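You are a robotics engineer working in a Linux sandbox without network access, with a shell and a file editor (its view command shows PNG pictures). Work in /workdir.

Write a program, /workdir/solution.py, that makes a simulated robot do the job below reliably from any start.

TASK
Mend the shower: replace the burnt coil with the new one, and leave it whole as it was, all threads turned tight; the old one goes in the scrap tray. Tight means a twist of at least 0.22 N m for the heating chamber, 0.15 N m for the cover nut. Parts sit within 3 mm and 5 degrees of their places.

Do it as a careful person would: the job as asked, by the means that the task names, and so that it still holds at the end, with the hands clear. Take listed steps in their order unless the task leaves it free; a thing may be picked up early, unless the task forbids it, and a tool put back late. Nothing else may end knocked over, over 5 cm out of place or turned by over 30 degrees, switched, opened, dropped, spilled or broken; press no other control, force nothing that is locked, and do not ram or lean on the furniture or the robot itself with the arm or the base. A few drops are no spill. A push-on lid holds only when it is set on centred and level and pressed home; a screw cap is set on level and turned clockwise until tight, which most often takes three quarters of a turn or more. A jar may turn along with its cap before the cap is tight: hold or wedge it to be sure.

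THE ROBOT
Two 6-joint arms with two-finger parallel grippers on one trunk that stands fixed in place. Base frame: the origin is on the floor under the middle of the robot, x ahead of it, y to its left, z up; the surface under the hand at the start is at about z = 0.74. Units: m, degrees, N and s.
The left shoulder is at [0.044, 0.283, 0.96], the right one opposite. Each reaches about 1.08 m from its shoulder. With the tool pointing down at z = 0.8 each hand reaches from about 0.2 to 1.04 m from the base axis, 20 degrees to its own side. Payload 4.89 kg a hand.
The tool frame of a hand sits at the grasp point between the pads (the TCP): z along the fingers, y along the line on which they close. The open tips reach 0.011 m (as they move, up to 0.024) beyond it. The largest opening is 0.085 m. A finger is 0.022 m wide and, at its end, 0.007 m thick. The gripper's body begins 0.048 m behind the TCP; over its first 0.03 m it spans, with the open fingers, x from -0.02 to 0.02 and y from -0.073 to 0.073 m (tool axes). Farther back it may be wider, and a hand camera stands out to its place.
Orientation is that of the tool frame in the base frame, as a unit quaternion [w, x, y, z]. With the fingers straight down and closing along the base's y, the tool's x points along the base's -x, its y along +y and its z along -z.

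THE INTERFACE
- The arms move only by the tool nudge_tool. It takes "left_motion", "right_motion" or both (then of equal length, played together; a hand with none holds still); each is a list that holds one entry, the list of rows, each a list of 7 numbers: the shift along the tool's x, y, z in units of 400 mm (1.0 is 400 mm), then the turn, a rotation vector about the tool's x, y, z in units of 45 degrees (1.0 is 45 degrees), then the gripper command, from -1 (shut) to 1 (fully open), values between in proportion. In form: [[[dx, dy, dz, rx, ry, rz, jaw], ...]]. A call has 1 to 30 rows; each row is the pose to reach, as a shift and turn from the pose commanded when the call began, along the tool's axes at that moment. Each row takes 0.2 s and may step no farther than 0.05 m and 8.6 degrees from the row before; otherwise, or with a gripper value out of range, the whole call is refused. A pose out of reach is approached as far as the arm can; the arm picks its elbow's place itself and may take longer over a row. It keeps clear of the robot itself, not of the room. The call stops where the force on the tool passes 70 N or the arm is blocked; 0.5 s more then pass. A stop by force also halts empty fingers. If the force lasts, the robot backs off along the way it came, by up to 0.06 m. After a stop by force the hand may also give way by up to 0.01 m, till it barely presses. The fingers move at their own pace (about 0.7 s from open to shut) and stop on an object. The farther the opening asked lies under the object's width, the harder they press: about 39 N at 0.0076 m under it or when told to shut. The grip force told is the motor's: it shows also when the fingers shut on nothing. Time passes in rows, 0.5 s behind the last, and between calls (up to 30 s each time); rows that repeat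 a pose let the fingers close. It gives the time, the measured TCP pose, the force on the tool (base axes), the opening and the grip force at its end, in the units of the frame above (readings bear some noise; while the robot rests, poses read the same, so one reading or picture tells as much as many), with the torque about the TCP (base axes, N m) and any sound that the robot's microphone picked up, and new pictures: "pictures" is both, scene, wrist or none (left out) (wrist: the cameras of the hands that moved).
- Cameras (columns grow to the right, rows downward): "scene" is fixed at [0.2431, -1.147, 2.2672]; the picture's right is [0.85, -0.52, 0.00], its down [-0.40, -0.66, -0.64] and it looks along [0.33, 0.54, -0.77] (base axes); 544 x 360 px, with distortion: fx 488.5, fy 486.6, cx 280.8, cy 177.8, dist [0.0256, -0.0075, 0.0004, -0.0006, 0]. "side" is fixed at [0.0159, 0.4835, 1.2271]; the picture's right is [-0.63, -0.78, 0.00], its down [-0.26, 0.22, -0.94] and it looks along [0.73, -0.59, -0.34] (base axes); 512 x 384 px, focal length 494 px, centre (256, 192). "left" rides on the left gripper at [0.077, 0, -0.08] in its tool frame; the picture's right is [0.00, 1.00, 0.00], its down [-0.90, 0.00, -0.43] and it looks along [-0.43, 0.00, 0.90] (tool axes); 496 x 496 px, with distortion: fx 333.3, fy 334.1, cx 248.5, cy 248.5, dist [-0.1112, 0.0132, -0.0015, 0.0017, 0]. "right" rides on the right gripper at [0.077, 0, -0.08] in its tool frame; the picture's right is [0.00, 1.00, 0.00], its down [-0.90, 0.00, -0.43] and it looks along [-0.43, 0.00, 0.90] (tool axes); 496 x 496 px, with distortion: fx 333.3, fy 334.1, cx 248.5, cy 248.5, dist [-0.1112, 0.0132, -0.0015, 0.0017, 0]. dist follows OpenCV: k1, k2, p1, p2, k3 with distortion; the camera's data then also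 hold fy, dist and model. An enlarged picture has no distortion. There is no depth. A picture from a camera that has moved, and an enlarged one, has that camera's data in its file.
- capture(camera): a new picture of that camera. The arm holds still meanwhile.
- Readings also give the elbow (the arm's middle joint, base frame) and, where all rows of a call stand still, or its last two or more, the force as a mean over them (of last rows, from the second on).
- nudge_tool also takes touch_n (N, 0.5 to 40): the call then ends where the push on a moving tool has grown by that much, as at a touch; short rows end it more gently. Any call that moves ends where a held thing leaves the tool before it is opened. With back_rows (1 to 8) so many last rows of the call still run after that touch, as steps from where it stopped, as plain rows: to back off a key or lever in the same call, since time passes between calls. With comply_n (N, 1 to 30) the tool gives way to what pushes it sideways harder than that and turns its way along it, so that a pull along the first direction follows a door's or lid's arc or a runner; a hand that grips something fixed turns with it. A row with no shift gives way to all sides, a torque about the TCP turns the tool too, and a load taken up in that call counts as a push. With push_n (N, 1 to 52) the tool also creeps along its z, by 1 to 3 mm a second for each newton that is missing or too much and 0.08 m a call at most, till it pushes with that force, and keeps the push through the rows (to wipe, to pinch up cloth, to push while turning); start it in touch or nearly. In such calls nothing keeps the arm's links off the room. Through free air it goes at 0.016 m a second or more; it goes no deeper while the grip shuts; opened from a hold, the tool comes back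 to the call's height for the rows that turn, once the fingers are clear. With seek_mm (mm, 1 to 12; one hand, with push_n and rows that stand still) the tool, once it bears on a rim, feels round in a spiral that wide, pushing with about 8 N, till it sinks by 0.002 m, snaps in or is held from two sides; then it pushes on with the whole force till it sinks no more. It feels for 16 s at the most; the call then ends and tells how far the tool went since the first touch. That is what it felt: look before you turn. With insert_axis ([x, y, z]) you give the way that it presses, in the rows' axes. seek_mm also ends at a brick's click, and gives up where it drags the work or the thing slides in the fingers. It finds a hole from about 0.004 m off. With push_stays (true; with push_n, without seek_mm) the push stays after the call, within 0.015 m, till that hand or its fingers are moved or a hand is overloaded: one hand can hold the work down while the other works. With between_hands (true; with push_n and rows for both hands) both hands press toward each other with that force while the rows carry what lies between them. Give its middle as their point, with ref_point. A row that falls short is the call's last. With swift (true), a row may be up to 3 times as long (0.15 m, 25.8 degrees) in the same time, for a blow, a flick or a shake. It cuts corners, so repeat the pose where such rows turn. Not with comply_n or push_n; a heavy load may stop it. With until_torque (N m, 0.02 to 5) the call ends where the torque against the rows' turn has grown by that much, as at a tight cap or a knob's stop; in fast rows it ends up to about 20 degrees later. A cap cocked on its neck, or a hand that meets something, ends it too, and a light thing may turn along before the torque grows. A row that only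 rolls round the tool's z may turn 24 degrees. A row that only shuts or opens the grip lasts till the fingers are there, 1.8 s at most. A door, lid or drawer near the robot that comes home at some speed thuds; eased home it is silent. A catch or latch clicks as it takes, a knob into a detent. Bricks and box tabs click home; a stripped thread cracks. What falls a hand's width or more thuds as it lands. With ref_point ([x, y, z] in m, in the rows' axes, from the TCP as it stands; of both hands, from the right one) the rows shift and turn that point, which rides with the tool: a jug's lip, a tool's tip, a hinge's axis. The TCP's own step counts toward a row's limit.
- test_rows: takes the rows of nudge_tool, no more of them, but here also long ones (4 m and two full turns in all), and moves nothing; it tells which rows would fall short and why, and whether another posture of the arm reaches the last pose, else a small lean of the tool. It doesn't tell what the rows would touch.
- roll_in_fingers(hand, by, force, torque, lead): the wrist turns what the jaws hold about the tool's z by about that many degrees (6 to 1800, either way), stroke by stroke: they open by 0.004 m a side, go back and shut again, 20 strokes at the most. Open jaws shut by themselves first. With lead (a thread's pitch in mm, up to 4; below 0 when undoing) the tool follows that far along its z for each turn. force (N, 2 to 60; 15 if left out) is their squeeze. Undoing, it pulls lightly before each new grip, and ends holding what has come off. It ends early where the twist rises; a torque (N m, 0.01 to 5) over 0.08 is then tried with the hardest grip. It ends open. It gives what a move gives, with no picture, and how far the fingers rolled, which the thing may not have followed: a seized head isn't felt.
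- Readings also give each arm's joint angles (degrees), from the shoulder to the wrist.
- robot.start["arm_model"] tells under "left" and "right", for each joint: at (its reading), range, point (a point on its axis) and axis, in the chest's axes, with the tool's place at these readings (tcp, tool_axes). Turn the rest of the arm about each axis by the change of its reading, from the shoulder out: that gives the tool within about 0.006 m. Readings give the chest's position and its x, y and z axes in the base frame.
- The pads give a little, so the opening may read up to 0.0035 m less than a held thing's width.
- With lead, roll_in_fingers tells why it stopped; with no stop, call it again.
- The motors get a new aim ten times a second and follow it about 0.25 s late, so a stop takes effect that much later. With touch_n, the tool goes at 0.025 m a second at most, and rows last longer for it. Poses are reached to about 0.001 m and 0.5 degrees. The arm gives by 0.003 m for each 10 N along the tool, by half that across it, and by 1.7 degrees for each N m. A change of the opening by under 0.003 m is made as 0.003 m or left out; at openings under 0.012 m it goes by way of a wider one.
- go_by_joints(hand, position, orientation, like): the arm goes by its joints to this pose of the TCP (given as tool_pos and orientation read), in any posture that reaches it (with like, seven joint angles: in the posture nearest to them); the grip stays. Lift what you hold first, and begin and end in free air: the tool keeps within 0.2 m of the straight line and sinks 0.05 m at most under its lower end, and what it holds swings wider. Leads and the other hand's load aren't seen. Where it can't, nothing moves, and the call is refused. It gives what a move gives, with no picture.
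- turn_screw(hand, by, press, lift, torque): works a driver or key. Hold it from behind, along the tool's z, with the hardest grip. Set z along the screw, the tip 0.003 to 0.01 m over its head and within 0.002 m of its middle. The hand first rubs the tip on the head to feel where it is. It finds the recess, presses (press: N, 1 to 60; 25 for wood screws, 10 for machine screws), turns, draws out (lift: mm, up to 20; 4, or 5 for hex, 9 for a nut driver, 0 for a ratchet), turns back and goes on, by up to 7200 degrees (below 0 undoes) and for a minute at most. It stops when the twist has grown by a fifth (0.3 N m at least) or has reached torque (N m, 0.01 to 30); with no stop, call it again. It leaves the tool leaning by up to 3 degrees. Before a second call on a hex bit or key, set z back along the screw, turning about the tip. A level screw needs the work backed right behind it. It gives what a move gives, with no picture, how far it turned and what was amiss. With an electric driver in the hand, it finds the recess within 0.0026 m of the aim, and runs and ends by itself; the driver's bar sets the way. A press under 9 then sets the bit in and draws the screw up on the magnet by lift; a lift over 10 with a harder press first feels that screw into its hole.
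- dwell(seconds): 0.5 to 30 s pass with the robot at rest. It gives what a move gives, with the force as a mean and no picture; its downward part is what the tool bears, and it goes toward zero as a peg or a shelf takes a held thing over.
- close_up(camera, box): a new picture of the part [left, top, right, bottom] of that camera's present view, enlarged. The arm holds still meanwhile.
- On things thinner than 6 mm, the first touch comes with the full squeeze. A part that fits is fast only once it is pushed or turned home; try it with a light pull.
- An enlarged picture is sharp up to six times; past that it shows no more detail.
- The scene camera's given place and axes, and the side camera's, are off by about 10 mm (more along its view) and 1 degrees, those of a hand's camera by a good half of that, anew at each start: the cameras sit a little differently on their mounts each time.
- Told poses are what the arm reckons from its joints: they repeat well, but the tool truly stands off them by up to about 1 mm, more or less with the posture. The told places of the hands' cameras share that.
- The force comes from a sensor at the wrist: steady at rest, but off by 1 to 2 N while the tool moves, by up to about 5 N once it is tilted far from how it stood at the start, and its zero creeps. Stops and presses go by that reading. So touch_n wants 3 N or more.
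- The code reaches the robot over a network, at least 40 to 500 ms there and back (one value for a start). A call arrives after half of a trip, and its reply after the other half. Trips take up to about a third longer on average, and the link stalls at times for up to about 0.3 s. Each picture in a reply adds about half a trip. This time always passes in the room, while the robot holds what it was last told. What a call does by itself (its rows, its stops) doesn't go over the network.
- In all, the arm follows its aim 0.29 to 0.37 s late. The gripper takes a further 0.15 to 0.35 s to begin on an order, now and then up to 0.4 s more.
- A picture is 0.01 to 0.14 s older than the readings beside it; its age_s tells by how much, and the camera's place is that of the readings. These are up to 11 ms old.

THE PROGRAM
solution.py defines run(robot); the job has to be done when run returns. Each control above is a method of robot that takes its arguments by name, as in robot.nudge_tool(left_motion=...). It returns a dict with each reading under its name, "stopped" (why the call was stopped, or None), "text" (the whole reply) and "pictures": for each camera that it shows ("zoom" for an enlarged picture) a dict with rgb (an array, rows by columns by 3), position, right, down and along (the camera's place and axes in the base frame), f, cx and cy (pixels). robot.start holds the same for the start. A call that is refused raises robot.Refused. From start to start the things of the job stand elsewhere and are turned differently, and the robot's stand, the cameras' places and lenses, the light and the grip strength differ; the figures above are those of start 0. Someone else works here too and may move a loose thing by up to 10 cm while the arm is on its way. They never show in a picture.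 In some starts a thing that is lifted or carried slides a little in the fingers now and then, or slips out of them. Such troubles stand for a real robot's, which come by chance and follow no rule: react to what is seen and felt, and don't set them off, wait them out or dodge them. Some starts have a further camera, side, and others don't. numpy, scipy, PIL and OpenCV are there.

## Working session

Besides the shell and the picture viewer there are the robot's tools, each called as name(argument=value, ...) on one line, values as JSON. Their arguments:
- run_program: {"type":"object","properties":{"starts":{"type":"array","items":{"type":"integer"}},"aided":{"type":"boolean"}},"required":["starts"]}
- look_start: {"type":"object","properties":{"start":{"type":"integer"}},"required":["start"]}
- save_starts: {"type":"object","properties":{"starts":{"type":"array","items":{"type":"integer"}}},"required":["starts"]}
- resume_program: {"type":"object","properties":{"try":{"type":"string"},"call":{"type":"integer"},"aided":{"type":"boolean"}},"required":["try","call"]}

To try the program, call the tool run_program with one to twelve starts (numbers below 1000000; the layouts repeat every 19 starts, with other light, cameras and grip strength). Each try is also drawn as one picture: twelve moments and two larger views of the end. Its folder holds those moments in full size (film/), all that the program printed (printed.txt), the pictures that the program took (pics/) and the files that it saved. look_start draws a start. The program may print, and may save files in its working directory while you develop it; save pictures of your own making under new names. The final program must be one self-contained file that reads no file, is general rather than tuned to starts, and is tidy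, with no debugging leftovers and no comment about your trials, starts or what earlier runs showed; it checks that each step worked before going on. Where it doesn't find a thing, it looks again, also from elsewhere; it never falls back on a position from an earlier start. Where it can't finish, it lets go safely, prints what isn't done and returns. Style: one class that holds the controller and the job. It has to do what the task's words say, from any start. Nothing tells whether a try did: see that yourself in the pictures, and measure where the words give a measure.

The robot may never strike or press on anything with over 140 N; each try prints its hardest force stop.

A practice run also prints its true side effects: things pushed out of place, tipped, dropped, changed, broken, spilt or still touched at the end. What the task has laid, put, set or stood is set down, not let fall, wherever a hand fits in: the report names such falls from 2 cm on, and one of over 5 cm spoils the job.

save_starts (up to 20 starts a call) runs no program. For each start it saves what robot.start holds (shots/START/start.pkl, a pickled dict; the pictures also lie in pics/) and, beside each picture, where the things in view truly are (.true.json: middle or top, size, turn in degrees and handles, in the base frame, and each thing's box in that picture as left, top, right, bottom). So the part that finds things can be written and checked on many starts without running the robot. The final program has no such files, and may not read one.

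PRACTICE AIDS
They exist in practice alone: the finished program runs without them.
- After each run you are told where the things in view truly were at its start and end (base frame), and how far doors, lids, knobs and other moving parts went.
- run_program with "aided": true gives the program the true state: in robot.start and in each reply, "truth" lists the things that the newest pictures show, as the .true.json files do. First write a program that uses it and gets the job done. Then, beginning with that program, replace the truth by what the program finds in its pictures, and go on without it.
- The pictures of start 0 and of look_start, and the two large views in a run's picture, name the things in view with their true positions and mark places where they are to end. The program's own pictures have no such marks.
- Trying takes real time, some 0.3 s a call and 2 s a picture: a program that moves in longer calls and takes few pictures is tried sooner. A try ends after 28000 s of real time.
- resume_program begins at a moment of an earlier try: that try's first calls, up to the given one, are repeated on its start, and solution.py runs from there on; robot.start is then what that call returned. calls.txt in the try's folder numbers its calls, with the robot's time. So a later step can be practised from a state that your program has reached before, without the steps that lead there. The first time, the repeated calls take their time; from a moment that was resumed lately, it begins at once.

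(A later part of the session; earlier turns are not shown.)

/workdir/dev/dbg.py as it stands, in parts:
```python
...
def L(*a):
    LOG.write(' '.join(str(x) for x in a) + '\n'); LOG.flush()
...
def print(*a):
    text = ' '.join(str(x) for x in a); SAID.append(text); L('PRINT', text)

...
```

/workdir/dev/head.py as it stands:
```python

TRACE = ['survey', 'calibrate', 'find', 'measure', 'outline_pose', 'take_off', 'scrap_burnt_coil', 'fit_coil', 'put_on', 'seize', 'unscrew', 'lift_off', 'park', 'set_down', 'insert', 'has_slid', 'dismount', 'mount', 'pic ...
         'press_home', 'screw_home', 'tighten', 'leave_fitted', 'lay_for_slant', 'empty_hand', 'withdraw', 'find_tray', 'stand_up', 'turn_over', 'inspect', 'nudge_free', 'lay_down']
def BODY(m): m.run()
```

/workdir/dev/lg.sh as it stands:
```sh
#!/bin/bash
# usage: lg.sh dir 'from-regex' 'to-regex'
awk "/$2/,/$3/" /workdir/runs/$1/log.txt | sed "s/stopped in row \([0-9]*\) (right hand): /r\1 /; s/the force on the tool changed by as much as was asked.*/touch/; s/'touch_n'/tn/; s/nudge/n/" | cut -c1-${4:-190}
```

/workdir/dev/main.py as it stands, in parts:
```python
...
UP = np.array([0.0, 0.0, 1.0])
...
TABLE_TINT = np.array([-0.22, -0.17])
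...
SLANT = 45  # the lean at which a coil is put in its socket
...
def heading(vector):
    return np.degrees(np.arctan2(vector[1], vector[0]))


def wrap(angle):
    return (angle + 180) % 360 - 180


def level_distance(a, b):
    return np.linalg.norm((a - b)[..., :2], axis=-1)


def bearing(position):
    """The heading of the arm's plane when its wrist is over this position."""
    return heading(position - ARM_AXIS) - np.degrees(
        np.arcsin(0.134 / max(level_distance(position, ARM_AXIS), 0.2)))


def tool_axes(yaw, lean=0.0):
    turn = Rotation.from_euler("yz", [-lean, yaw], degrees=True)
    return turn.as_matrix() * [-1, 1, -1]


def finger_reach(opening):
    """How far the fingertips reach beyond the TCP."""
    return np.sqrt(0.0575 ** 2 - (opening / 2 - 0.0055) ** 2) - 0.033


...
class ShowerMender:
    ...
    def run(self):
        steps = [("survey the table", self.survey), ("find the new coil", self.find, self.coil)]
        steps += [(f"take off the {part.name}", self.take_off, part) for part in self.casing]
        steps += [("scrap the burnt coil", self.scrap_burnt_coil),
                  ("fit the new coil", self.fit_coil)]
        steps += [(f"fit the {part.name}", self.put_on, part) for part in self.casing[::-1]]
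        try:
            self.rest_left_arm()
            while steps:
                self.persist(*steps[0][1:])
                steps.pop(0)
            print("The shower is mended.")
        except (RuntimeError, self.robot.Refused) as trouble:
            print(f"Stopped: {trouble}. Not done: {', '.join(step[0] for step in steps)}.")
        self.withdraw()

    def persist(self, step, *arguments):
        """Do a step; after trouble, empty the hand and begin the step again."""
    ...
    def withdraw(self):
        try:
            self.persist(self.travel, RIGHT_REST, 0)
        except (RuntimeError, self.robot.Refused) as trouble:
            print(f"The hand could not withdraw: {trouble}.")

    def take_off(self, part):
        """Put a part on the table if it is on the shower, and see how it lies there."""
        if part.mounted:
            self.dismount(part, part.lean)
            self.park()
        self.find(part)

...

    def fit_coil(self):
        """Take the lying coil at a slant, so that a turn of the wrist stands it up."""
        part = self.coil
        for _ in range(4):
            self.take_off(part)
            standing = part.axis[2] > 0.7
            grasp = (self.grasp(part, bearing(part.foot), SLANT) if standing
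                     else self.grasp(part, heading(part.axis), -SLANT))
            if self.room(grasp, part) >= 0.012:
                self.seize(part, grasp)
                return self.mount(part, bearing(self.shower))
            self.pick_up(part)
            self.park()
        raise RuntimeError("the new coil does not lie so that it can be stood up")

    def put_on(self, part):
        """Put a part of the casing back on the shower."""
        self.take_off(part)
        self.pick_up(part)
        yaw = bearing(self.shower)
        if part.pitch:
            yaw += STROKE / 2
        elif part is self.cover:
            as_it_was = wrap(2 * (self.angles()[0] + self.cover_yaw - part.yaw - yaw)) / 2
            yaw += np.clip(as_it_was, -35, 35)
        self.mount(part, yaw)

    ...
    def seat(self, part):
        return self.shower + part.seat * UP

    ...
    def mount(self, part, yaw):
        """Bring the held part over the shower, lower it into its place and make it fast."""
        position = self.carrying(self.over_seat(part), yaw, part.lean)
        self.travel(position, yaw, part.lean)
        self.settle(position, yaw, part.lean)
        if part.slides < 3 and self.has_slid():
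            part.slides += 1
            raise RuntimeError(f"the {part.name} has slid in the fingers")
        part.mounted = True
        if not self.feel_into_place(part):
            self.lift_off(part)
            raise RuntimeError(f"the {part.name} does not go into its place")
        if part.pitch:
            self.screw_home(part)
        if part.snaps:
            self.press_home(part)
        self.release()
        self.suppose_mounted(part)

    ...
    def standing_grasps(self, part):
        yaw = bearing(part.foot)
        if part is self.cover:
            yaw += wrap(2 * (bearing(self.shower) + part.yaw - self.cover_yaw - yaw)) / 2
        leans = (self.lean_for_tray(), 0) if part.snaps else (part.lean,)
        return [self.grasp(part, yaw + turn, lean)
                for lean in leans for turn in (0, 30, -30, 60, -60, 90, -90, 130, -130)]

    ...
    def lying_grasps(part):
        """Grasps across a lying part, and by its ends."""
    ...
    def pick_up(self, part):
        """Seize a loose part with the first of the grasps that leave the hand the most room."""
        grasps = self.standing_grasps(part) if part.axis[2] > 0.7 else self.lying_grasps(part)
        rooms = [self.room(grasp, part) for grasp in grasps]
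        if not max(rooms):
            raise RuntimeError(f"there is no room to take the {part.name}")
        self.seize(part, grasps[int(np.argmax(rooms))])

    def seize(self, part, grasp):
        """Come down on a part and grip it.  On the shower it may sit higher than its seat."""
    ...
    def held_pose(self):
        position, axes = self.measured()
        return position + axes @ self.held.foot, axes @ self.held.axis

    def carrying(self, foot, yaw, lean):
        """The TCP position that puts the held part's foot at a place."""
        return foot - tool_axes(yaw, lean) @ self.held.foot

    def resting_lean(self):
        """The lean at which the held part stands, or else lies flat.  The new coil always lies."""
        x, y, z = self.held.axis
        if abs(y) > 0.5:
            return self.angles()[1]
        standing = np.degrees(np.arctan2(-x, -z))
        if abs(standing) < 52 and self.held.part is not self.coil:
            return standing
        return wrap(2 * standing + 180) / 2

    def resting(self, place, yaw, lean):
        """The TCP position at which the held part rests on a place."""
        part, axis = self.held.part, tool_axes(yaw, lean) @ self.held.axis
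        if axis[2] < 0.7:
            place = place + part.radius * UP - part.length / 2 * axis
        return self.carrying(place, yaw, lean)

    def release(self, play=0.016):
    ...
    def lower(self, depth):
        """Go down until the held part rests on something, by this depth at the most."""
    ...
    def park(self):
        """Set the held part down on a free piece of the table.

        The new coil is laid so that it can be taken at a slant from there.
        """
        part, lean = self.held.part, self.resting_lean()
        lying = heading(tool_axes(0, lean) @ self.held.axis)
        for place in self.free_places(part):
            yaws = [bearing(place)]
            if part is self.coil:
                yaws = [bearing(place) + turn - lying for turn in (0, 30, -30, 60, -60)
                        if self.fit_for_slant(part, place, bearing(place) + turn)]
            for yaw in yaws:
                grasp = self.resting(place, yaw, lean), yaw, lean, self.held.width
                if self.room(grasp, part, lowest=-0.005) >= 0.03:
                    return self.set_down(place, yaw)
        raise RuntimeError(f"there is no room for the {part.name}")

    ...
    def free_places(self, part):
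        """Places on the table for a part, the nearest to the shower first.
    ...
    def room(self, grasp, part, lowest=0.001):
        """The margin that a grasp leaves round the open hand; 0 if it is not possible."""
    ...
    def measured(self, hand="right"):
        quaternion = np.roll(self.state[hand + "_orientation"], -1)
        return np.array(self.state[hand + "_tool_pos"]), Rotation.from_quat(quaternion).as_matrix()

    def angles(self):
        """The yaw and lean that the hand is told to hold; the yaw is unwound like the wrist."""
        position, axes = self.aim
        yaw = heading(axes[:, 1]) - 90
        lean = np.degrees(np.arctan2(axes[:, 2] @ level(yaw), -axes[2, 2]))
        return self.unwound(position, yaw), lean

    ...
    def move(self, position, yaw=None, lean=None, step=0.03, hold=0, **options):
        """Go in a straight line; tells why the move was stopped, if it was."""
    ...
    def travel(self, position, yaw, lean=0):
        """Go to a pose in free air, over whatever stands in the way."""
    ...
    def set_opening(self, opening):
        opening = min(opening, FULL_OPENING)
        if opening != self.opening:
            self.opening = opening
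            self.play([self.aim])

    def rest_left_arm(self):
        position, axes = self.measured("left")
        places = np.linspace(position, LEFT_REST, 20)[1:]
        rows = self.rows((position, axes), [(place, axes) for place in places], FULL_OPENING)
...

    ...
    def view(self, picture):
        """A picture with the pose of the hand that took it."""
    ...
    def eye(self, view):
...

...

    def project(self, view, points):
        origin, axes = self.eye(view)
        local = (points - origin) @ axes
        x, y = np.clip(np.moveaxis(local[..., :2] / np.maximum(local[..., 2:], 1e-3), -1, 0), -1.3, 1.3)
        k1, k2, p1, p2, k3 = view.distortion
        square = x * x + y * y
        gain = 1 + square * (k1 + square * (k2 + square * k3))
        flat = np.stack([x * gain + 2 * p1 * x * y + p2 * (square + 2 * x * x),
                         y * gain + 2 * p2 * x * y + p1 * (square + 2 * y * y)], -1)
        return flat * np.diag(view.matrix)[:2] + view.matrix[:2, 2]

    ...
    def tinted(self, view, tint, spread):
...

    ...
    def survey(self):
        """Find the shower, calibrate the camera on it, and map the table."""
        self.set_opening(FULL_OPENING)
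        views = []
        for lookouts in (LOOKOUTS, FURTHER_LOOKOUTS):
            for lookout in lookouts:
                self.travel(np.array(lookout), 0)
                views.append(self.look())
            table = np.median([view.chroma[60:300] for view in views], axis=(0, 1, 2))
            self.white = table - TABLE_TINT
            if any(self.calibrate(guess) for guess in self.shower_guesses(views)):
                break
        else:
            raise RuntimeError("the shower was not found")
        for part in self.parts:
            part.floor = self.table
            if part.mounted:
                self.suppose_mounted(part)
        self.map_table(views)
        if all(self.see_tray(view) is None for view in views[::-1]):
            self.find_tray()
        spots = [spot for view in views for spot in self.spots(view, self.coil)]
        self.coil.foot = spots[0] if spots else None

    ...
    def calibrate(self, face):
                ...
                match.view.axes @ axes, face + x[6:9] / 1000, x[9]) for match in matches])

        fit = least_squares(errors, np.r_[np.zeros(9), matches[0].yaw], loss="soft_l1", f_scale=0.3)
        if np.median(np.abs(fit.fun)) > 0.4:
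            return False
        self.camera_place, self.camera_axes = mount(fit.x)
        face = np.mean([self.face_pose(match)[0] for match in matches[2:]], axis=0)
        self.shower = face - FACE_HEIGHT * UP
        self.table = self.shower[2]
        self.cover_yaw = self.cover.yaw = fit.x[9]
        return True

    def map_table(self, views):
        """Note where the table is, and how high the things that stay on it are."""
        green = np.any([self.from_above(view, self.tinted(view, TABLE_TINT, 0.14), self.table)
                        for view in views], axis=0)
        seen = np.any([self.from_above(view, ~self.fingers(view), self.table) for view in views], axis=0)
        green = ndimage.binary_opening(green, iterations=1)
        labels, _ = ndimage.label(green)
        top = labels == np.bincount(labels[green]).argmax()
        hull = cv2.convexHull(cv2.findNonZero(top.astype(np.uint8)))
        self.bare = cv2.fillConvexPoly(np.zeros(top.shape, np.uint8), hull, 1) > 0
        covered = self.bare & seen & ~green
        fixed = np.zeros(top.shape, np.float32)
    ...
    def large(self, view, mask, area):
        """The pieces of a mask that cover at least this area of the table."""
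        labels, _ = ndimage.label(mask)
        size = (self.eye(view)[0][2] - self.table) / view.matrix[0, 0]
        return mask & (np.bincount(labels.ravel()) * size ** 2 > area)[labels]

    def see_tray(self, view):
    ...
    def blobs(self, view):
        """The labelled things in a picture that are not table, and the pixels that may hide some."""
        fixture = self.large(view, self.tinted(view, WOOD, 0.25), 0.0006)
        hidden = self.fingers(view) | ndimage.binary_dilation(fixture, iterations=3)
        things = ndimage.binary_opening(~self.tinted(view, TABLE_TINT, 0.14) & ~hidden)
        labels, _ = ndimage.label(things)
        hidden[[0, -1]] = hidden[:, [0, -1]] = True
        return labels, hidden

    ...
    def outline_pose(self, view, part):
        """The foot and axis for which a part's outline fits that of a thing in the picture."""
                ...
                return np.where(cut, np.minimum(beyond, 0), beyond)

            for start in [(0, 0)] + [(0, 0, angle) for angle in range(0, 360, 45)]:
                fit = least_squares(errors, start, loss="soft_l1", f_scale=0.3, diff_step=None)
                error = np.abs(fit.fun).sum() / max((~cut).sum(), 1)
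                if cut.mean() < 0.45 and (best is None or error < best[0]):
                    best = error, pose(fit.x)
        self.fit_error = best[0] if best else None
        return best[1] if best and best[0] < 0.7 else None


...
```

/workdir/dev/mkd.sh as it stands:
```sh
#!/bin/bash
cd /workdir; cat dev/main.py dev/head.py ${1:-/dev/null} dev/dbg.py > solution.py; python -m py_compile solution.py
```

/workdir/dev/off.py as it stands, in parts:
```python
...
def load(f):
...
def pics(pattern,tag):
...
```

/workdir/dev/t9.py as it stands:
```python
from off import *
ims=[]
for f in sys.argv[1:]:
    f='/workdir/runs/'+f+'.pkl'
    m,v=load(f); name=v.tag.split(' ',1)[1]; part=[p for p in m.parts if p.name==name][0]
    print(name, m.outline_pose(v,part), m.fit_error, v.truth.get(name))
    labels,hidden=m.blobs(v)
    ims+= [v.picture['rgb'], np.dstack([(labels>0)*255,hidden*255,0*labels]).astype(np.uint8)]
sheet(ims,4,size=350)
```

View /workdir/dev/v.png

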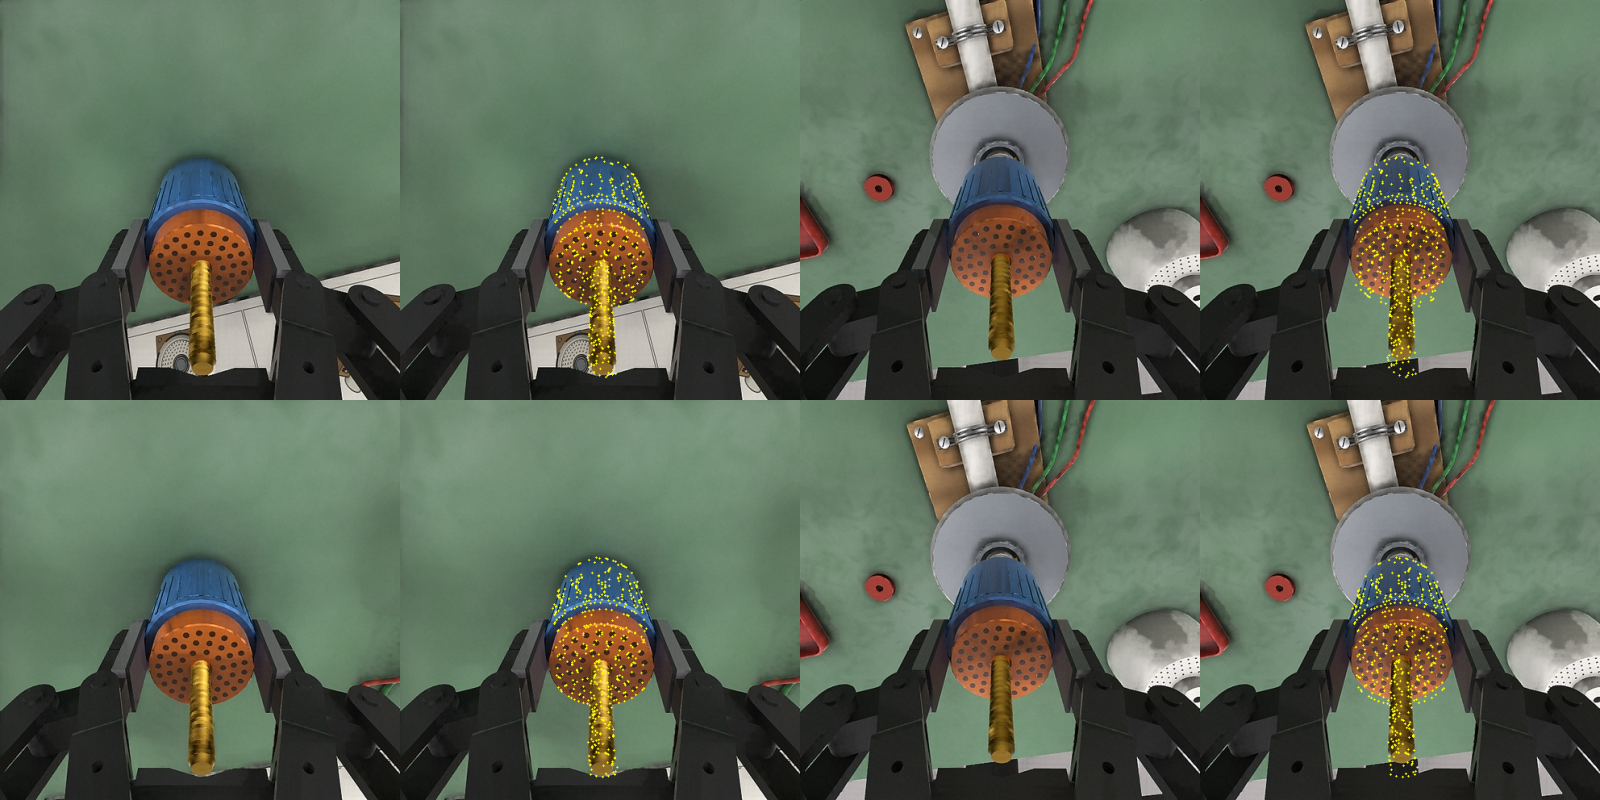

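```bash
cd /workdir; dev/lg.sh 020_start2 '^> take_off.spray' '^> park' 330 | cut -c1-330 | head -40; echo =====; dev/lg.sh 020_start17 '^> put_on.rubber' '^> feel' 260 | head -50; grep -n "#28[5-9] " runs/020_start31/log.txt | cut -c1-200
```

```text
> take_off(spray cover)
> dismount(spray cover, 10)
> seize(spray cover, ([0.9065, -0.2001, 0.9153], 5.75, 10, 0.04))
  #96 t=174.3 n1  p=[849.5, -358.8, 834.5] F=[-0.2, -0.1, -0.4] Tz=0.0 w=58.5 g=0.0 j6=-0.1 
  #97 t=176.8 n9  p=[906.5, -199.7, 995.6] F=[-0.1, -0.6, -0.4] Tz=0.0 w=58.5 g=0.1 j6=0.1 
  #98 t=177.6 go_by  p=[906.4, -200.0, 995.7] F=[-0.6, -0.5, -0.1] Tz=-0.01 w=58.5 g=0.0 j6=0.1 
  #99 t=181.5 n16 {tn: 6} p=[906.0, -199.7, 915.4] F=[-0.4, 0.1, 0.4] Tz=0.0 w=58.5 g=0.0 j6=0.1 
  #100 t=183.6 n1  p=[906.0, -199.7, 915.7] F=[-0.4, -0.4, 0.3] Tz=0.02 w=39.4 g=43.0 j6=0.1 
  #101 t=None close {'box': [58, 87, 415, 445]}
> lift_off(spray cover)
  #102 t=185.3 n26 {tn: 15} p=[906.6, -199.8, 940.6] F=[-0.6, 0.1, -0.1] Tz=-0.03 w=19.0 g=2.0 j6=0.1 inhand=[3.8, -0.6, 24.5] tilt=0 STOP r6 the held thing left the tool; the commanded pose is now the measured one
! lift_off: the spray cover slipped out of the fingers
! dismount: the spray cover slipped out of the fingers
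! take_off: the spray cover slipped out of the fingers
PRINT Trying again: the spray cover slipped out of the fingers.
> empty_hand()
> take_off(spray cover)
> dismount(spray cover, 10)
> seize(spray cover, ([0.9065, -0.2001, 0.9153], 5.75, 10, 0.04))
  #103 t=187.0 n1  p=[906.6, -199.9, 940.3] F=[-0.6, 0.0, -0.1] Tz=-0.03 w=57.5 g=0.0 j6=0.1 
  #104 t=188.1 n2  p=[906.3, -199.9, 995.8] F=[-0.2, -0.4, -0.4] Tz=-0.01 w=57.5 g=0.0 j6=0.1 
  #105 t=189.0 go_by  p=[906.2, -199.8, 995.6] F=[0.1, -0.4, -0.4] Tz=-0.02 w=57.5 g=0.0 j6=0.1 
  #106 t=192.9 n16 {tn: 6} p=[906.3, -199.7, 915.5] F=[-0.2, -0.1, 0.3] Tz=0.02 w=57.5 g=0.2 j6=0.1 
  #107 t=194.9 n1  p=[906.2, -199.6, 915.6] F=[0.3, 0.2, 2.9] Tz=0.01 w=39.4 g=42.9 j6=0.1 
  #108 t=None close {'box': [57, 87, 415, 445]}
> lift_off(spray cover)
  #109 t=201.0 n26 {tn: 15} p=[906.6, -199.9, 1039.9] F=[-0.5, 0.2, -0.9] Tz=-0.02 w=39.4 g=43.2 j6=0.1 inhand=[-0.9, -0.5, 0.4] tilt=0 
> has_slid()
  #110 t=None close {'box': [57, 87, 415, 445]}
< has_slid -> False  [0.59 0.59]
> park()
> take_off(spray cover)
> find(spray cover)
> measure(spray cover, [0.6809, -0.3401, 0.7833])
  #278 t=507.7 n1  p=[909.8, -199.4, 879.8] F=[0.2, -0.2, -0.3] Tz=0.01 w=85.3 g=0.1 j6=-70.6 
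  #279 t=510.9 n12  p=[671.5, -340.7, 912.2] F=[0.3, -0.8, -0.6] Tz=0.0 w=85.3 g=0.0 j6=-0.4 
  #280 t=None close {'box': [92, 76, 391, 375]}
< measure -> True err=[-0.5, -0.3, -0.7] truth=[0.681, -0.34, 0.784] yaw=-101.0 tilt=0 fresh=True 
> pick_up(spray cover)
> seize(spray cover, ([0.6773, -0.34, 0.8397], -5.532, 10, 0.04))
=====
> put_on(rubber washer)
> take_off(rubber washer)
> find(rubber washer)
> measure(rubber washer, [0.7601, -0.0596, 0.7423])
  #231 t=466.7 n1  p=[856.8, -200.7, 915.1] F=[-0.3, -0.7, 0.4] Tz=0.05 w=85.3 g=0.0 j6=0.0 
  #232 t=469.4 n9  p=[750.8, -62.4, 834.2] F=[1.0, -0.5, 0.7] Tz=0.02 w=85.3 g=0.0 j6=0.3 
  #233 t=None close {'box': [181, 181, 326, 326]}
> outline_pose(view, rubber washer)
< outline_pose -> ([0.7603, -0.0596, 0.7383], [0.0, 0.0, 1.0])  0.30179835632943536
< measure -> True err=[0.3, 0.4, -1.7] truth=[0.76, -0.06, 0.744] yaw=-84.0 tilt=0 fresh=True 
> pick_up(rubber washer)
> seize(rubber washer, ([0.7603, -0.0596, 0.7634], 17.44, 0, 0.035))
  #234 t=471.2 n1  p=[750.7, -62.5, 834.1] F=[1.1, -0.6, 0.6] Tz=0.02 w=53.0 g=0.0 j6=0.2 
  #235 t=472.5 n2  p=[760.8, -59.4, 784.7] F=[-0.2, -0.2, -0.6] Tz=0.03 w=53.0 g=0.0 j6=0.2 
  #236 t=473.5 go_by  p=[760.4, -59.3, 784.6] F=[0.1, -0.6, -0.4] Tz=0.03 w=53.0 g=0.1 j6=0.3 
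  #237 t=475.4 n5 {tn: 6} p=[760.3, -59.3, 763.0] F=[0.0, -0.4, 1.5] Tz=0.03 w=53.0 g=0.1 j6=0.3 
  #238 t=477.9 n1  p=[760.3, -59.3, 763.4] F=[0.1, -0.3, 1.2] Tz=0.03 w=32.3 g=21.8 j6=0.3 
  #239 t=None close {'box': [161, 221, 347, 406]}
> mount(rubber washer, 6.041)
  #240 t=480.2 n13  p=[796.9, -110.4, 908.2] F=[0.4, 0.0, 0.8] Tz=0.02 w=27.9 g=0.6 j6=-0.5 inhand=[31.4, 20.6, 143.1] tilt=180 STOP r7 the held thing left the tool; the commanded pose is now the measured one
! mount: the rubber washer slipped out of the fingers
! put_on: the rubber washer slipped out of the fingers
PRINT Trying again: the rubber washer slipped out of the fingers.
> empty_hand()
> put_on(rubber washer)
> take_off(rubber washer)
> find(rubber washer)
> measure(rubber washer, [0.7969, -0.1103, 0.7427])
  #241 t=481.6 n1  p=[797.0, -110.5, 908.1] F=[0.1, -0.2, 1.0] Tz=0.03 w=84.7 g=0.0 j6=-0.5 
  #242 t=483.1 n3  p=[786.6, -112.7, 912.2] F=[-0.1, -1.0, 0.3] Tz=0.02 w=84.7 g=0.0 j6=0.2 
  #243 t=None close {'box': [200, 158, 306, 264]}
> outline_pose(view, rubber washer)
< outline_pose -> ([0.7626, -0.0971, 0.7383], [0.0, 0.0, 1.0])  0.31142911473570684
  #244 t=485.1 n4  p=[752.2, -99.3, 842.0] F=[0.4, 0.4, 0.8] Tz=0.04 w=84.7 g=0.1 j6=0.1 
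  #245 t=None close {'box': [181, 178, 321, 318]}
> outline_pose(view, rubber washer)
< outline_pose -> ([0.7627, -0.0973, 0.7383], [0.0, 0.0, 1.0])  0.300234196728649
< measure -> True err=[0.7, -0.3, -1.7] truth=[0.762, -0.097, 0.744] yaw=-59.0 tilt=180 fresh=True 
> pick_up(rubber washer)
> seize(rubber washer, ([0.7627, -0.0973, 0.7634], -45.32, 0, 0.035))
  #246 t=487.1 n1  p=[752.3, -99.6, 841.9] F=[0.2, 0.3, 0.7] Tz=0.04 w=52.7 g=0.0 j6=0.1 
  #247 t=489.7 n9  p=[762.1, -97.3, 784.6] F=[-0.2, -0.5, 0.0] Tz=0.05 w=52.7 g=0.1 j6=60.2 
  #248 t=490.8 go_by  p=[762.1, -97.3, 784.8] F=[-0.4, -0.4, 0.4] Tz=0.05 w=52.7 g=0.0 j6=60.1 
  #249 t=492.6 n5 {tn: 6} p=[762.3, -97.5, 763.4] F=[0.5, -0.7, -0.2] Tz=0.02 w=52.7 g=0.0 j6=60.1 
  #250 t=494.9 n1  p=[762.3, -97.5, 763.6] F=[0.6, -0.9, 0.0] Tz=0.03 w=32.0 g=19.6 j6=60.1 
  #251 t=None close {'box': [162, 221, 346, 406]}
> mount(rubber washer, 6.041)
  #252 t=498.7 n13  p=[860.0, -200.5, 965.3] F=[0.3, -0.3, 0.3] Tz=0.03 w=32.0 g=18.9 j6=-0.1 inhand=[-0.8, 0.4, -1.9] tilt=180 
  #253 t=499.8 go_by  p=[859.9, -200.4, 965.0] F=[0.4, -0.5, 0.4] Tz=0.03 w=32.0 g=20.2 j6=0.0 inhand=[-0.9, 0.3, -1.2] tilt=180 
> has_slid()
489:  #285 t=516.7 go_by  p=[599.6, -199.5, 796.9] F=[0.0, -0.3, 0.1] Tz=0.02 w=50.0 g=0.0 j6=0.0 
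490:  #286 t=518.7 nudge7 {'touch_n': 6} p=[599.1, -199.6, 766.0] F=[0.1, 0.0, 0.2] Tz=0.01 w=50.0 g=0.0 j6=0.0 
491:  #287 t=520.8 nudge1  p=[599.1, -199.6, 766.1] F=[0.0, -0.2, 0.4] Tz=0.02 w=31.3 g=40.7 j6=0.0 
492:  #288 t=None close {'box': [143, 212, 363, 432]}
494:  #289 t=526.5 nudge24  p=[759.8, -199.7, 967.1] F=[-0.3, -0.2, 0.5] Tz=0.02 w=31.3 g=40.7 j6=-159.7 inhand=[-0.7, -0.5, -4.8] tilt=0 
```

```bash
cd /workdir; grep -B4 "left the tool" runs/01[789]*/log.txt runs/020*/log.txt | grep -v "^--" | grep "#" | sed 's/runs.//; s/.log.txt//; s/F=.*w=/w=/; s/STOP stopped in//; s/(right hand).*//' | cut -c1-170; grep -n "#29[0-4] " runs/020_start31/log.txt | cut -c1-200
```

```text
018_start23-  #98 t=184.1 nudge6 {'touch_n': 6} p=[859.7, -150.1, 914.0] w=58.3 g=0.1 j6=-0.1 
018_start23-  #99 t=186.3 nudge1  p=[859.7, -150.2, 914.1] w=39.1 g=37.0 j6=-0.1 
018_start23-  #100 t=None close {'box': [73, 106, 422, 455]}
018_start23:  #101 t=188.2 nudge10 {'touch_n': 15} p=[859.6, -150.1, 938.9] w=16.3 g=1.8 j6=-0.1 inhand=[-0.0, 0.0, 24.6] tilt=0  row 6 
018_start31-  #87 t=None close {'box': [157, 218, 348, 409]}
018_start31:  #88 t=159.5 nudge11  p=[759.9, -39.9, 788.8] w=28.4 g=0.0 j6=0.0 inhand=[1.7, -5.6, 23.5] tilt=0  row 11 
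018_start37-  #98 t=209.9 nudge6 {'touch_n': 6} p=[759.8, -150.2, 914.5] w=58.5 g=0.1 j6=0.1 
018_start37-  #99 t=212.3 nudge1  p=[759.8, -150.2, 914.9] w=39.1 g=43.4 j6=0.1 
018_start37-  #100 t=None close {'box': [68, 105, 433, 469]}
018_start37:  #101 t=216.0 nudge10 {'touch_n': 15} p=[759.4, -150.1, 959.9] w=28.6 g=0.0 j6=0.1 inhand=[-0.8, 1.2, 45.4] tilt=0  row 10 
019_start51-  #218 t=328.7 nudge4  p=[634.9, -240.6, 815.3] w=58.1 g=0.0 j6=0.2 inhand=[0.4, 0.2, 9.2] tilt=0 
019_start51-  #219 t=None close {'box': [22, 23, 494, 496]}
019_start51-  #220 t=330.8 nudge1  p=[634.6, -240.4, 818.5] w=47.9 g=17.5 j6=0.3 
019_start51:  #221 t=332.5 nudge23  p=[635.6, -260.2, 881.5] w=44.4 g=0.1 j6=-23.5  row 6 
020_start17-  #237 t=475.4 nudge5 {'touch_n': 6} p=[760.3, -59.3, 763.0] w=53.0 g=0.1 j6=0.3 
020_start17-  #238 t=477.9 nudge1  p=[760.3, -59.3, 763.4] w=32.3 g=21.8 j6=0.3 
020_start17-  #239 t=None close {'box': [161, 221, 347, 406]}
020_start17:  #240 t=480.2 nudge13  p=[796.9, -110.4, 908.2] w=27.9 g=0.6 j6=-0.5 inhand=[31.4, 20.6, 143.1] tilt=180  row 7 
020_start2-  #99 t=181.5 nudge16 {'touch_n': 6} p=[906.0, -199.7, 915.4] w=58.5 g=0.0 j6=0.1 
020_start2-  #100 t=183.6 nudge1  p=[906.0, -199.7, 915.7] w=39.4 g=43.0 j6=0.1 
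020_start2-  #101 t=None close {'box': [58, 87, 415, 445]}
020_start2:  #102 t=185.3 nudge26 {'touch_n': 15} p=[906.6, -199.8, 940.6] w=19.0 g=2.0 j6=0.1 inhand=[3.8, -0.6, 24.5] tilt=0  row 6 
495:  #290 t=527.3 go_by  p=[759.8, -199.7, 967.2] F=[0.2, 0.0, 0.7] Tz=0.01 w=31.3 g=40.6 j6=-159.6 inhand=[-0.7, -0.5, -4.7] tilt=0 
497:  #291 t=None close {'box': [143, 212, 363, 432]}
500:  #292 t=530.4 nudge9 {'touch_n': 4} p=[760.4, -200.4, 942.5] F=[0.5, -0.8, 0.0] Tz=0.02 w=31.3 g=41.4 j6=-159.6 inhand=[-0.2, -0.3, -5.4] tilt=0 STOP stopped in row 9 (right hand): the force on t
503:  #293 t=531.3 nudge1  p=[759.9, -200.1, 944.6] F=[2.5, -0.4, 2.2] Tz=0.02 w=31.3 g=41.0 j6=-159.6 inhand=[-0.7, 0.1, -4.3] tilt=0 
504:  #294 t=535.6 nudge18 {'until_torque': 0.09999999999999999} p=[760.0, -199.8, 942.5] F=[3.4, 0.4, -0.1] Tz=0.02 w=31.3 g=40.7 j6=159.5 inhand=[-0.7, -0.3, -5.4] tilt=0 
```

```bash
cd /workdir/dev; cp main.py main_v2.py; python - <<'E'
s=open('main.py').read()
def rep(a,b,n=1):
    global s
    assert s.count(a)==n,(a,s.count(a)); s=s.replace(a,b)
rep('''        steps += [("scrap the burnt coil", self.scrap_burnt_coil),
                  ("fit the new coil", self.fit_coil)]
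        steps += [(f"fit the {part.name}", self.put_on, part) for part in self.casing[::-1]]
''','''        steps += [("scrap the burnt coil", self.scrap_burnt_coil)]
        steps += [(f"fit the {part.name}", self.put_on, part)
                  for part in [self.coil] + self.casing[::-1]]
''')
a=s.index('    def fit_coil(self):'); b=s.index('        yaw = bearing(self.shower)\n        if part.pitch:')
s=s[:a]+'''    def fetch(self, part):
        """Take a part so that the hand can hold it upright over the shower.

        A lying part is taken at a slant, so that a turn of the wrist stands it up.
        """
        for _ in range(8):
            self.take_off(part)
            if part.axis[2] > 0.7 and part is not self.coil:
                return self.pick_up(part)
            grasp = (self.grasp(part, bearing(part.foot), SLANT) if abs(part.axis[2]) > 0.7
                     else self.grasp(part, heading(part.axis), -SLANT))
            if self.room(grasp, part) < 0.012:
                self.pick_up(part)
            else:
                self.seize(part, grasp)
                if part is self.coil:
                    return None
            self.park()
        raise RuntimeError(f"the {part.name} cannot be stood up")

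    def put_on(self, part):
        """Fit a part to the shower; the cover goes back turned as it was."""
        self.fetch(part)
'''+s[b:]
rep('''            part.slides += 1
            raise RuntimeError(f"the {part.name} has slid in the fingers")
''','''            foot, axis = self.held_pose()
            if level_distance(foot, self.shower) > 0.0016 or np.hypot(*axis[:2]) > 0.03:
                part.slides += 1
                raise RuntimeError(f"the {part.name} has slid askew in the fingers")
''')
rep('''        grasps = self.standing_grasps(part) if part.axis[2] > 0.7 else self.lying_grasps(part)
''','''        grasps = (self.standing_grasps if abs(part.axis[2]) > 0.7 else self.lying_grasps)(part)
''')
rep('''        if axis[2] < 0.7:
            place = place + part.radius * UP - part.length / 2 * axis
        return self.carrying(place, yaw, lean)
''','''        height = part.length / 2 if abs(axis[2]) > 0.7 else part.radius
        return self.carrying(place + height * UP - part.length / 2 * axis, yaw, lean)
''')
rep('''        """The lean at which the held part stands, or else lies flat.  The new coil always lies."""
        x, y, z = self.held.axis
        if abs(y) > 0.5:
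            return self.angles()[1]
        standing = np.degrees(np.arctan2(-x, -z))
        if abs(standing) < 52 and self.held.part is not self.coil:
            return standing
        return wrap(2 * standing + 180) / 2
''','''        """The lean at which the held part stands, or else lies flat.  The new coil always lies."""
        x, y, z = self.held.axis
        if abs(y) > 0.5:
            return self.angles()[1]
        standing = np.degrees(np.arctan2(-x, -z))
        if abs(standing) < 52 and self.held.part is not self.coil:
            return standing
        lying = wrap(2 * standing + 180) / 2
        return lying if abs(lying) < 60 else wrap(2 * standing) / 2
''')
rep('''        The new coil is laid so that it can be taken at a slant from there.
        """
        part, lean = self.held.part, self.resting_lean()
        lying = heading(tool_axes(0, lean) @ self.held.axis)
        for place in self.free_places(part):
            yaws = [bearing(place)]
            if part is self.coil:
                yaws = [bearing(place) + turn - lying for turn in (0, 30, -30, 60, -60)
''','''        A lying part is laid so that it can be taken at a slant from there.
        """
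        part, lean = self.held.part, self.resting_lean()
        axis = tool_axes(0, lean) @ self.held.axis
        for place in self.free_places(part):
            yaws = [bearing(place)]
            if abs(axis[2]) < 0.7:
                yaws = [bearing(place) + turn - heading(axis) for turn in (0, 30, -30, 60, -60)
''')
rep('''            raise RuntimeError("the shower was not found")
        for part in self.parts:
''','''            raise RuntimeError("the shower was not found")
        self.feel_height()
        for part in self.parts:
''')
rep('''        self.table = self.shower[2]
        self.cover_yaw = self.cover.yaw = fit.x[9]
        return True
''','''        self.cover_yaw = self.cover.yaw = fit.x[9]
        return True

    def feel_height(self):
        """Touch the top of the nut, to correct the heights that the camera gives."""
        touch = self.seat(self.nut) + (self.nut.length + finger_reach(0)) * UP
        self.set_opening(0)
        self.travel(touch + 0.01 * UP, bearing(touch))
        if self.lower(0.018):
            error = (self.measured()[0][2] - touch[2]) * UP
            self.shower, self.camera_place = self.shower + error, self.camera_place - error
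        self.table = self.shower[2]
        self.move(touch + 0.02 * UP)
''')
rep('''        things = ndimage.binary_opening(~self.tinted(view, TABLE_TINT, 0.14) & ~hidden)
        labels, _ = ndimage.label(things)
''','''        things = ~self.tinted(view, TABLE_TINT, 0.14) & ~hidden
        thin = max(int(0.0015 / self.table_pixel(view)), 1)
        cores = ndimage.binary_opening(things, iterations=thin)
        labels, _ = ndimage.label(ndimage.binary_dilation(cores, iterations=thin, mask=things))
''')
rep('''        size = (self.eye(view)[0][2] - self.table) / view.matrix[0, 0]
        return mask & (np.bincount(labels.ravel()) * size ** 2 > area)[labels]
''','''        return mask & (np.bincount(labels.ravel()) * self.table_pixel(view) ** 2 > area)[labels]
''')
rep('''    def project(self, view, points):
''','''    def table_pixel(self, view):
        return (self.eye(view)[0][2] - self.table) / view.matrix[0, 0]

    def project(self, view, points):
''')
open('main.py','w').write(s)
E
python t9.py 020_start2/p172 020_start2/p176 020_start2/p216 | cut -c1-130
cat > t8.py <<'E'
from off import *
E=[]
for f in pics(sys.argv[1],'measure'):
    m,v=load(f); name=v.tag[8:]; part=[p for p in m.parts if p.name==name][0]
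    if part is m.cover: continue
    r=m.outline_pose(v,part)
    if not r: print(f[-22:],name,m.fit_error,name in v.fresh)
    elif name in v.truth: E.append((name,m.fit_error,*(1000*(r[0]+r[1]*part.length/2-v.truth[name]['centre']))))
for n in sorted({e[0] for e in E}):
    a=np.array([e[1:] for e in E if e[0]==n]); print(n,len(a),a.mean(0).round(2),np.abs(a).max(0).round(2))
E
time python t8.py '020_*'
```

```text
new coil (array([ 0.8177, -0.246 ,  0.7529]), array([0.1661, 0.9861, 0.    ])) 0.3537492156072227 {'name': 'new coil', 'centre': [
new coil (array([ 0.8174, -0.2462,  0.7529]), array([0.1685, 0.9857, 0.    ])) 0.32496645636102045 {'name': 'new coil', 'centre': 
new coil (array([ 0.8178, -0.246 ,  0.7529]), array([0.1669, 0.986 , 0.    ])) 0.32209117021474876 {'name': 'new coil', 'centre': 
ns/020_start2/p178.pkl new coil 21.32526690481399 True
ns/020_start2/p183.pkl new coil None True
ns/020_start2/p190.pkl new coil None True
ns/020_start2/p201.pkl new coil None True
ns/020_start2/p212.pkl new coil None True
s/020_start30/p255.pkl cover nut None True
cover nut 25 [ 0.45 -0.77 -0.14 -1.03] [0.5  1.54 1.06 2.54]
heating chamber 26 [ 0.47 -0.35  0.02 -1.1 ] [0.64 0.96 0.84 2.54]
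new coil 33 [ 0.18  0.5   0.05 -0.69] [0.64 5.43 1.26 3.04]
rubber washer 25 [ 0.27  0.27  0.2  -1.05] [0.31 1.29 0.87 2.54]
real	0m17.300s
user	0m16.518s
sys	0m0.797s
```

```bash
cd /workdir/dev; sed -i 's/best and best\[0\] < 0.7 else/best and best[0] < 0.9 else/' main.py; sed -i "s/'fit_coil'/'fetch', 'feel_height'/" head.py; cat > x2.py <<'E'
def tip(m, part):
    """turn a part by 90 degrees in the wrong sense (test only)"""
    m.find(part)
    if abs(part.axis[2]) > 0.7:
        m.seize(part, m.grasp(part, bearing(part.foot), SLANT))
    else:
        part.foot, part.axis = part.foot + part.length * part.axis, -part.axis
        m.pick_up(part); m.park(); want = part.axis; m.find(part)
        if part.axis @ want < 0: part.foot, part.axis = part.foot + part.length * part.axis, -part.axis
        m.seize(part, m.grasp(part, heading(part.axis), -SLANT)); m.park(); return
    keep = m.coil; m.coil = part; m.park(); m.coil = keep
def BODY(m):
    s = int(m.robot.start['right_tool_pos'][0] * 1e4) % 3
    m.rest_left_arm(); m.survey(); m.find(m.coil)
    m.persist(m.take_off, m.nut); m.persist(m.take_off, m.washer)
    L('TEST')
    tip(m, m.washer); tip(m, m.nut); want = m.nut.axis; m.find(m.nut)
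    L('lying', want, m.nut.axis)
    keep = m.find
    def find(part):
        keep(part)
        if part is m.nut and abs(part.axis[2]) < .5 and part.axis @ want < 0 and not hasattr(m, 'once'): part.foot, part.axis = part.foot + part.length * part.axis, -part.axis
        m.once = 1
    m.find = find
    tip(m, m.nut); m.find = keep
    m.find(m.nut)
    m.persist(m.put_on, m.washer)
    m.withdraw()
E
cd ..; dev/mkd.sh dev/x2.py
```

```text
(no output)
```

run_program(starts=[8,16], aided=true)

```text
start 8: the program ran to its end; ended at 209 s after 109 calls; force stops 0; side effects: none; picture: runs/021_start8/film.png
truly, at the start (base frame, m): spray cover middle [0.76, -0.2, 0.859], turned -90.0 degrees; rubber washer middle [0.76, -0.2, 0.907], turned -90.0 degrees; new coil middle [0.631, -0.481, 0.753], turned -8.0 degrees; cover nut middle [0.76, -0.2, 0.921], turned -90.0 degrees; shower scrap top [0.72, 0.13, 0.744], turned -90.0 degrees
truly, at the end (base frame, m): spray cover middle [0.76, -0.2, 0.859], turned -90.0 degrees; rubber washer middle [0.78, -0.04, 0.744], turned -79.0 degrees; new coil middle [0.631, -0.481, 0.753], turned -8.0 degrees; heating chamber middle [0.76, -0.2, 0.869], turned -90.0 degrees; cover nut middle [0.601, -0.2, 0.75], turned -166.0 degrees; shower scrap top [0.72, 0.13, 0.744], turned -90.0 degrees; scrap tray middle [0.72, 0.13, 0.751], turned -90.0 degrees
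t=208.5 calls=109 wall=320 cpu=4 LANT))
    ~~~~~~~^^^^^^^^^^^^^^^^^^^^^^^^^^^^^^^^^^^^^^^^^^^^^^^^
  File "solution.py", line 1402, in g
    r = f(self, *a, **k)
  File "solution.py", line 445, in seize
    raise RuntimeError(f"something is in the way at the {part.name}")
RuntimeError: something is in the way at the rubber washer

start 16: the program ran to its end; ended at 188 s after 109 calls; force stops 0; side effects: none; picture: runs/021_start16/film.png
truly, at the start (base frame, m): spray cover middle [0.86, -0.1, 0.859], turned -90.0 degrees; rubber washer middle [0.86, -0.1, 0.907], turned -90.0 degrees; new coil middle [0.832, -0.392, 0.753], turned -133.0 degrees; cover nut middle [0.86, -0.1, 0.921], turned -90.0 degrees; shower scrap top [0.82, 0.23, 0.744], turned -90.0 degrees
truly, at the end (base frame, m): spray cover middle [0.86, -0.1, 0.859], turned -90.0 degrees; rubber washer middle [0.78, -0.24, 0.744], turned -99.0 degrees; new coil middle [0.832, -0.392, 0.753], turned -133.0 degrees; cover nut middle [0.7, -0.1, 0.75], turned -168.0 degrees; shower scrap top [0.82, 0.23, 0.744], turned -90.0 degrees; leaflet middle [1.041, -0.465, 0.873], turned -85.0 degrees
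t=187.6 calls=109 wall=302 cpu=4 LANT))
    ~~~~~~~^^^^^^^^^^^^^^^^^^^^^^^^^^^^^^^^^^^^^^^^^^^^^^^^
  File "solution.py", line 1402, in g
    r = f(self, *a, **k)
  File "solution.py", line 445, in seize
    raise RuntimeError(f"something is in the way at the {part.name}")
RuntimeError: something is in the way at the rubber washer
```

```bash
cd /workdir; for s in 8 16; do dev/lg.sh 021_start$s '^  shower' '^> find' 170;  done; dev/lg.sh 021_start8 '^TEST' '^Trace' 170; grep "< measure" runs/021*/log.txt | cut -c1-100
```

```text
  shower [ 0.76   -0.1998  0.7385] [0.0, 0.2] [3.6, 2.8, -2.8] 0.2446259260371902
> feel_height()
  #18 t=36.0 n1  p=[730.6, -211.7, 990.5] F=[-0.4, -0.1, 0.1] Tz=0.0 w=0.0 g=26.3 j6=130.0 
  #19 t=40.5 n18  p=[760.1, -200.1, 963.7] F=[-0.2, 0.0, -0.1] Tz=-0.01 w=0.0 g=26.3 j6=-0.1 
  #20 t=42.4 n7 {tn: 4} p=[760.3, -200.1, 954.4] F=[0.1, -0.1, 0.8] Tz=0.01 w=0.0 g=23.6 j6=0.0 STOP r6 touch
  #21 t=43.6 n3 {tn: 4} p=[760.3, -200.1, 954.4] F=[0.1, -0.3, 0.5] Tz=0.01 w=0.0 g=23.9 j6=0.0 STOP r3 touch
  #22 t=44.6 n1  p=[759.8, -200.1, 973.8] F=[0.0, 0.1, -0.3] Tz=-0.02 w=0.0 g=26.2 j6=0.0 
> find(new coil)
  shower [ 0.8599 -0.1006  0.7386] [-0.1, -0.6] [-6.6, -1.7, 12.4] 0.22413052515640103
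> feel_height()
  #18 t=32.1 n1  p=[831.5, -110.0, 990.7] F=[-0.1, 0.0, -0.7] Tz=0.02 w=0.0 g=24.4 j6=129.9 
  #19 t=36.4 n18  p=[859.9, -100.3, 964.5] F=[-0.7, -0.1, 0.1] Tz=0.0 w=0.0 g=24.8 j6=0.0 
  #20 t=38.2 n7 {tn: 4} p=[859.8, -99.9, 955.2] F=[-0.6, 0.1, 0.2] Tz=0.02 w=0.0 g=24.7 j6=0.2 STOP r6 touch
  #21 t=39.2 n4 {tn: 4} p=[859.8, -99.8, 955.2] F=[-0.6, -0.2, 0.5] Tz=0.03 w=0.0 g=24.2 j6=0.2 STOP r2 touch
  #22 t=40.1 n1  p=[859.8, -100.0, 973.9] F=[-0.1, -0.1, -0.5] Tz=0.01 w=0.0 g=24.8 j6=0.2 
> find(new coil)
TEST
> find(rubber washer)
> measure(rubber washer, [0.7801, -0.0401, 0.7432])
  #102 t=198.6 n1  p=[770.8, -43.1, 833.8] F=[-0.1, 0.0, 0.0] Tz=0.0 w=85.1 g=0.2 j6=0.2 
  #103 t=None close {'box': [172, 185, 318, 331]}
> outline_pose(view, rubber washer)
< outline_pose -> ([0.7803, -0.04, 0.7392], [0.0, 0.0, 1.0])  0.28042212920737836
< measure -> True err=[0.3, -0.0, -0.8] truth=[0.78, -0.04, 0.744] yaw=-79.0 tilt=0 fresh=True 
> seize(rubber washer, ([0.7674, -0.0443, 0.7586], 18.34, 45, 0.035))
  #104 t=200.6 n1  p=[770.8, -43.0, 833.8] F=[0.3, -0.2, -0.2] Tz=0.0 w=53.2 g=0.0 j6=0.1 
  #105 t=202.9 n7  p=[767.6, -44.6, 785.9] F=[2.0, -1.7, 2.0] Tz=0.28 w=53.2 g=0.1 j6=0.1 
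  #106 t=203.9 go_by  p=[767.5, -44.8, 784.9] F=[1.9, -1.8, 2.1] Tz=0.28 w=53.2 g=0.0 j6=0.1 
  #107 t=206.4 n6 {tn: 6} p=[767.6, -44.3, 761.8] F=[2.0, -1.7, 3.2] Tz=0.27 w=53.7 g=0.4 j6=0.0 STOP r6 touch
  #108 t=207.5 n1 {tn: 6} p=[767.5, -44.4, 761.7] F=[1.4, -2.2, 8.0] Tz=0.31 w=53.2 g=0.0 j6=0.0 
  #109 t=208.5 n1  p=[767.2, -44.6, 762.7] F=[2.0, -1.7, 2.2] Tz=0.28 w=53.2 g=0.0 j6=0.0 
! seize: something is in the way at the rubber washer
Traceback (most recent call last):
runs/021_start16/log.txt:< measure -> True err=[0.5, -0.6, 0.5] truth=[0.832, -0.392, 0.753] yaw=-13
runs/021_start16/log.txt:< measure -> True err=[-0.8, -0.4, 0.3] truth=[0.7, -0.1, 0.75] yaw=-168.0 
runs/021_start16/log.txt:< measure -> True err=[0.2, 0.4, -0.3] truth=[0.78, -0.24, 0.744] yaw=-99.0
runs/021_start16/log.txt:< measure -> True err=[0.2, 0.1, -0.3] truth=[0.78, -0.24, 0.744] yaw=-99.0
runs/021_start8/log.txt:< measure -> True err=[0.1, -0.5, -0.3] truth=[0.631, -0.481, 0.753] yaw=-8.
runs/021_start8/log.txt:< measure -> True err=[-0.5, 0.2, -0.6] truth=[0.601, -0.2, 0.75] yaw=-166.0
runs/021_start8/log.txt:< measure -> True err=[0.1, -0.1, -0.8] truth=[0.78, -0.04, 0.744] yaw=-79.0
runs/021_start8/log.txt:< measure -> True err=[0.3, -0.0, -0.8] truth=[0.78, -0.04, 0.744] yaw=-79.0
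```

```bash
cd /workdir/dev; cat > x2.py <<'E'
def flipped(part): part.foot, part.axis = part.foot + part.length * part.axis, -part.axis
def BODY(m):
    m.rest_left_arm(); m.survey(); m.find(m.coil)
    nut = m.nut
    m.persist(m.take_off, nut)
    L('TEST')
    flipped(nut)   # make the program believe that it is upside down
    m.seize(nut, m.grasp(nut, bearing(nut.foot), SLANT)); m.park()
    want = nut.axis; m.find(nut); L('lying', want, nut.axis)
    if nut.axis @ want < 0: flipped(nut)
    m.seize(nut, m.grasp(nut, heading(nut.axis), -SLANT)); m.park()
    m.find(nut)
    m.withdraw()
E
cd ..; dev/mkd.sh dev/x2.py
```

```text
(no output)
```

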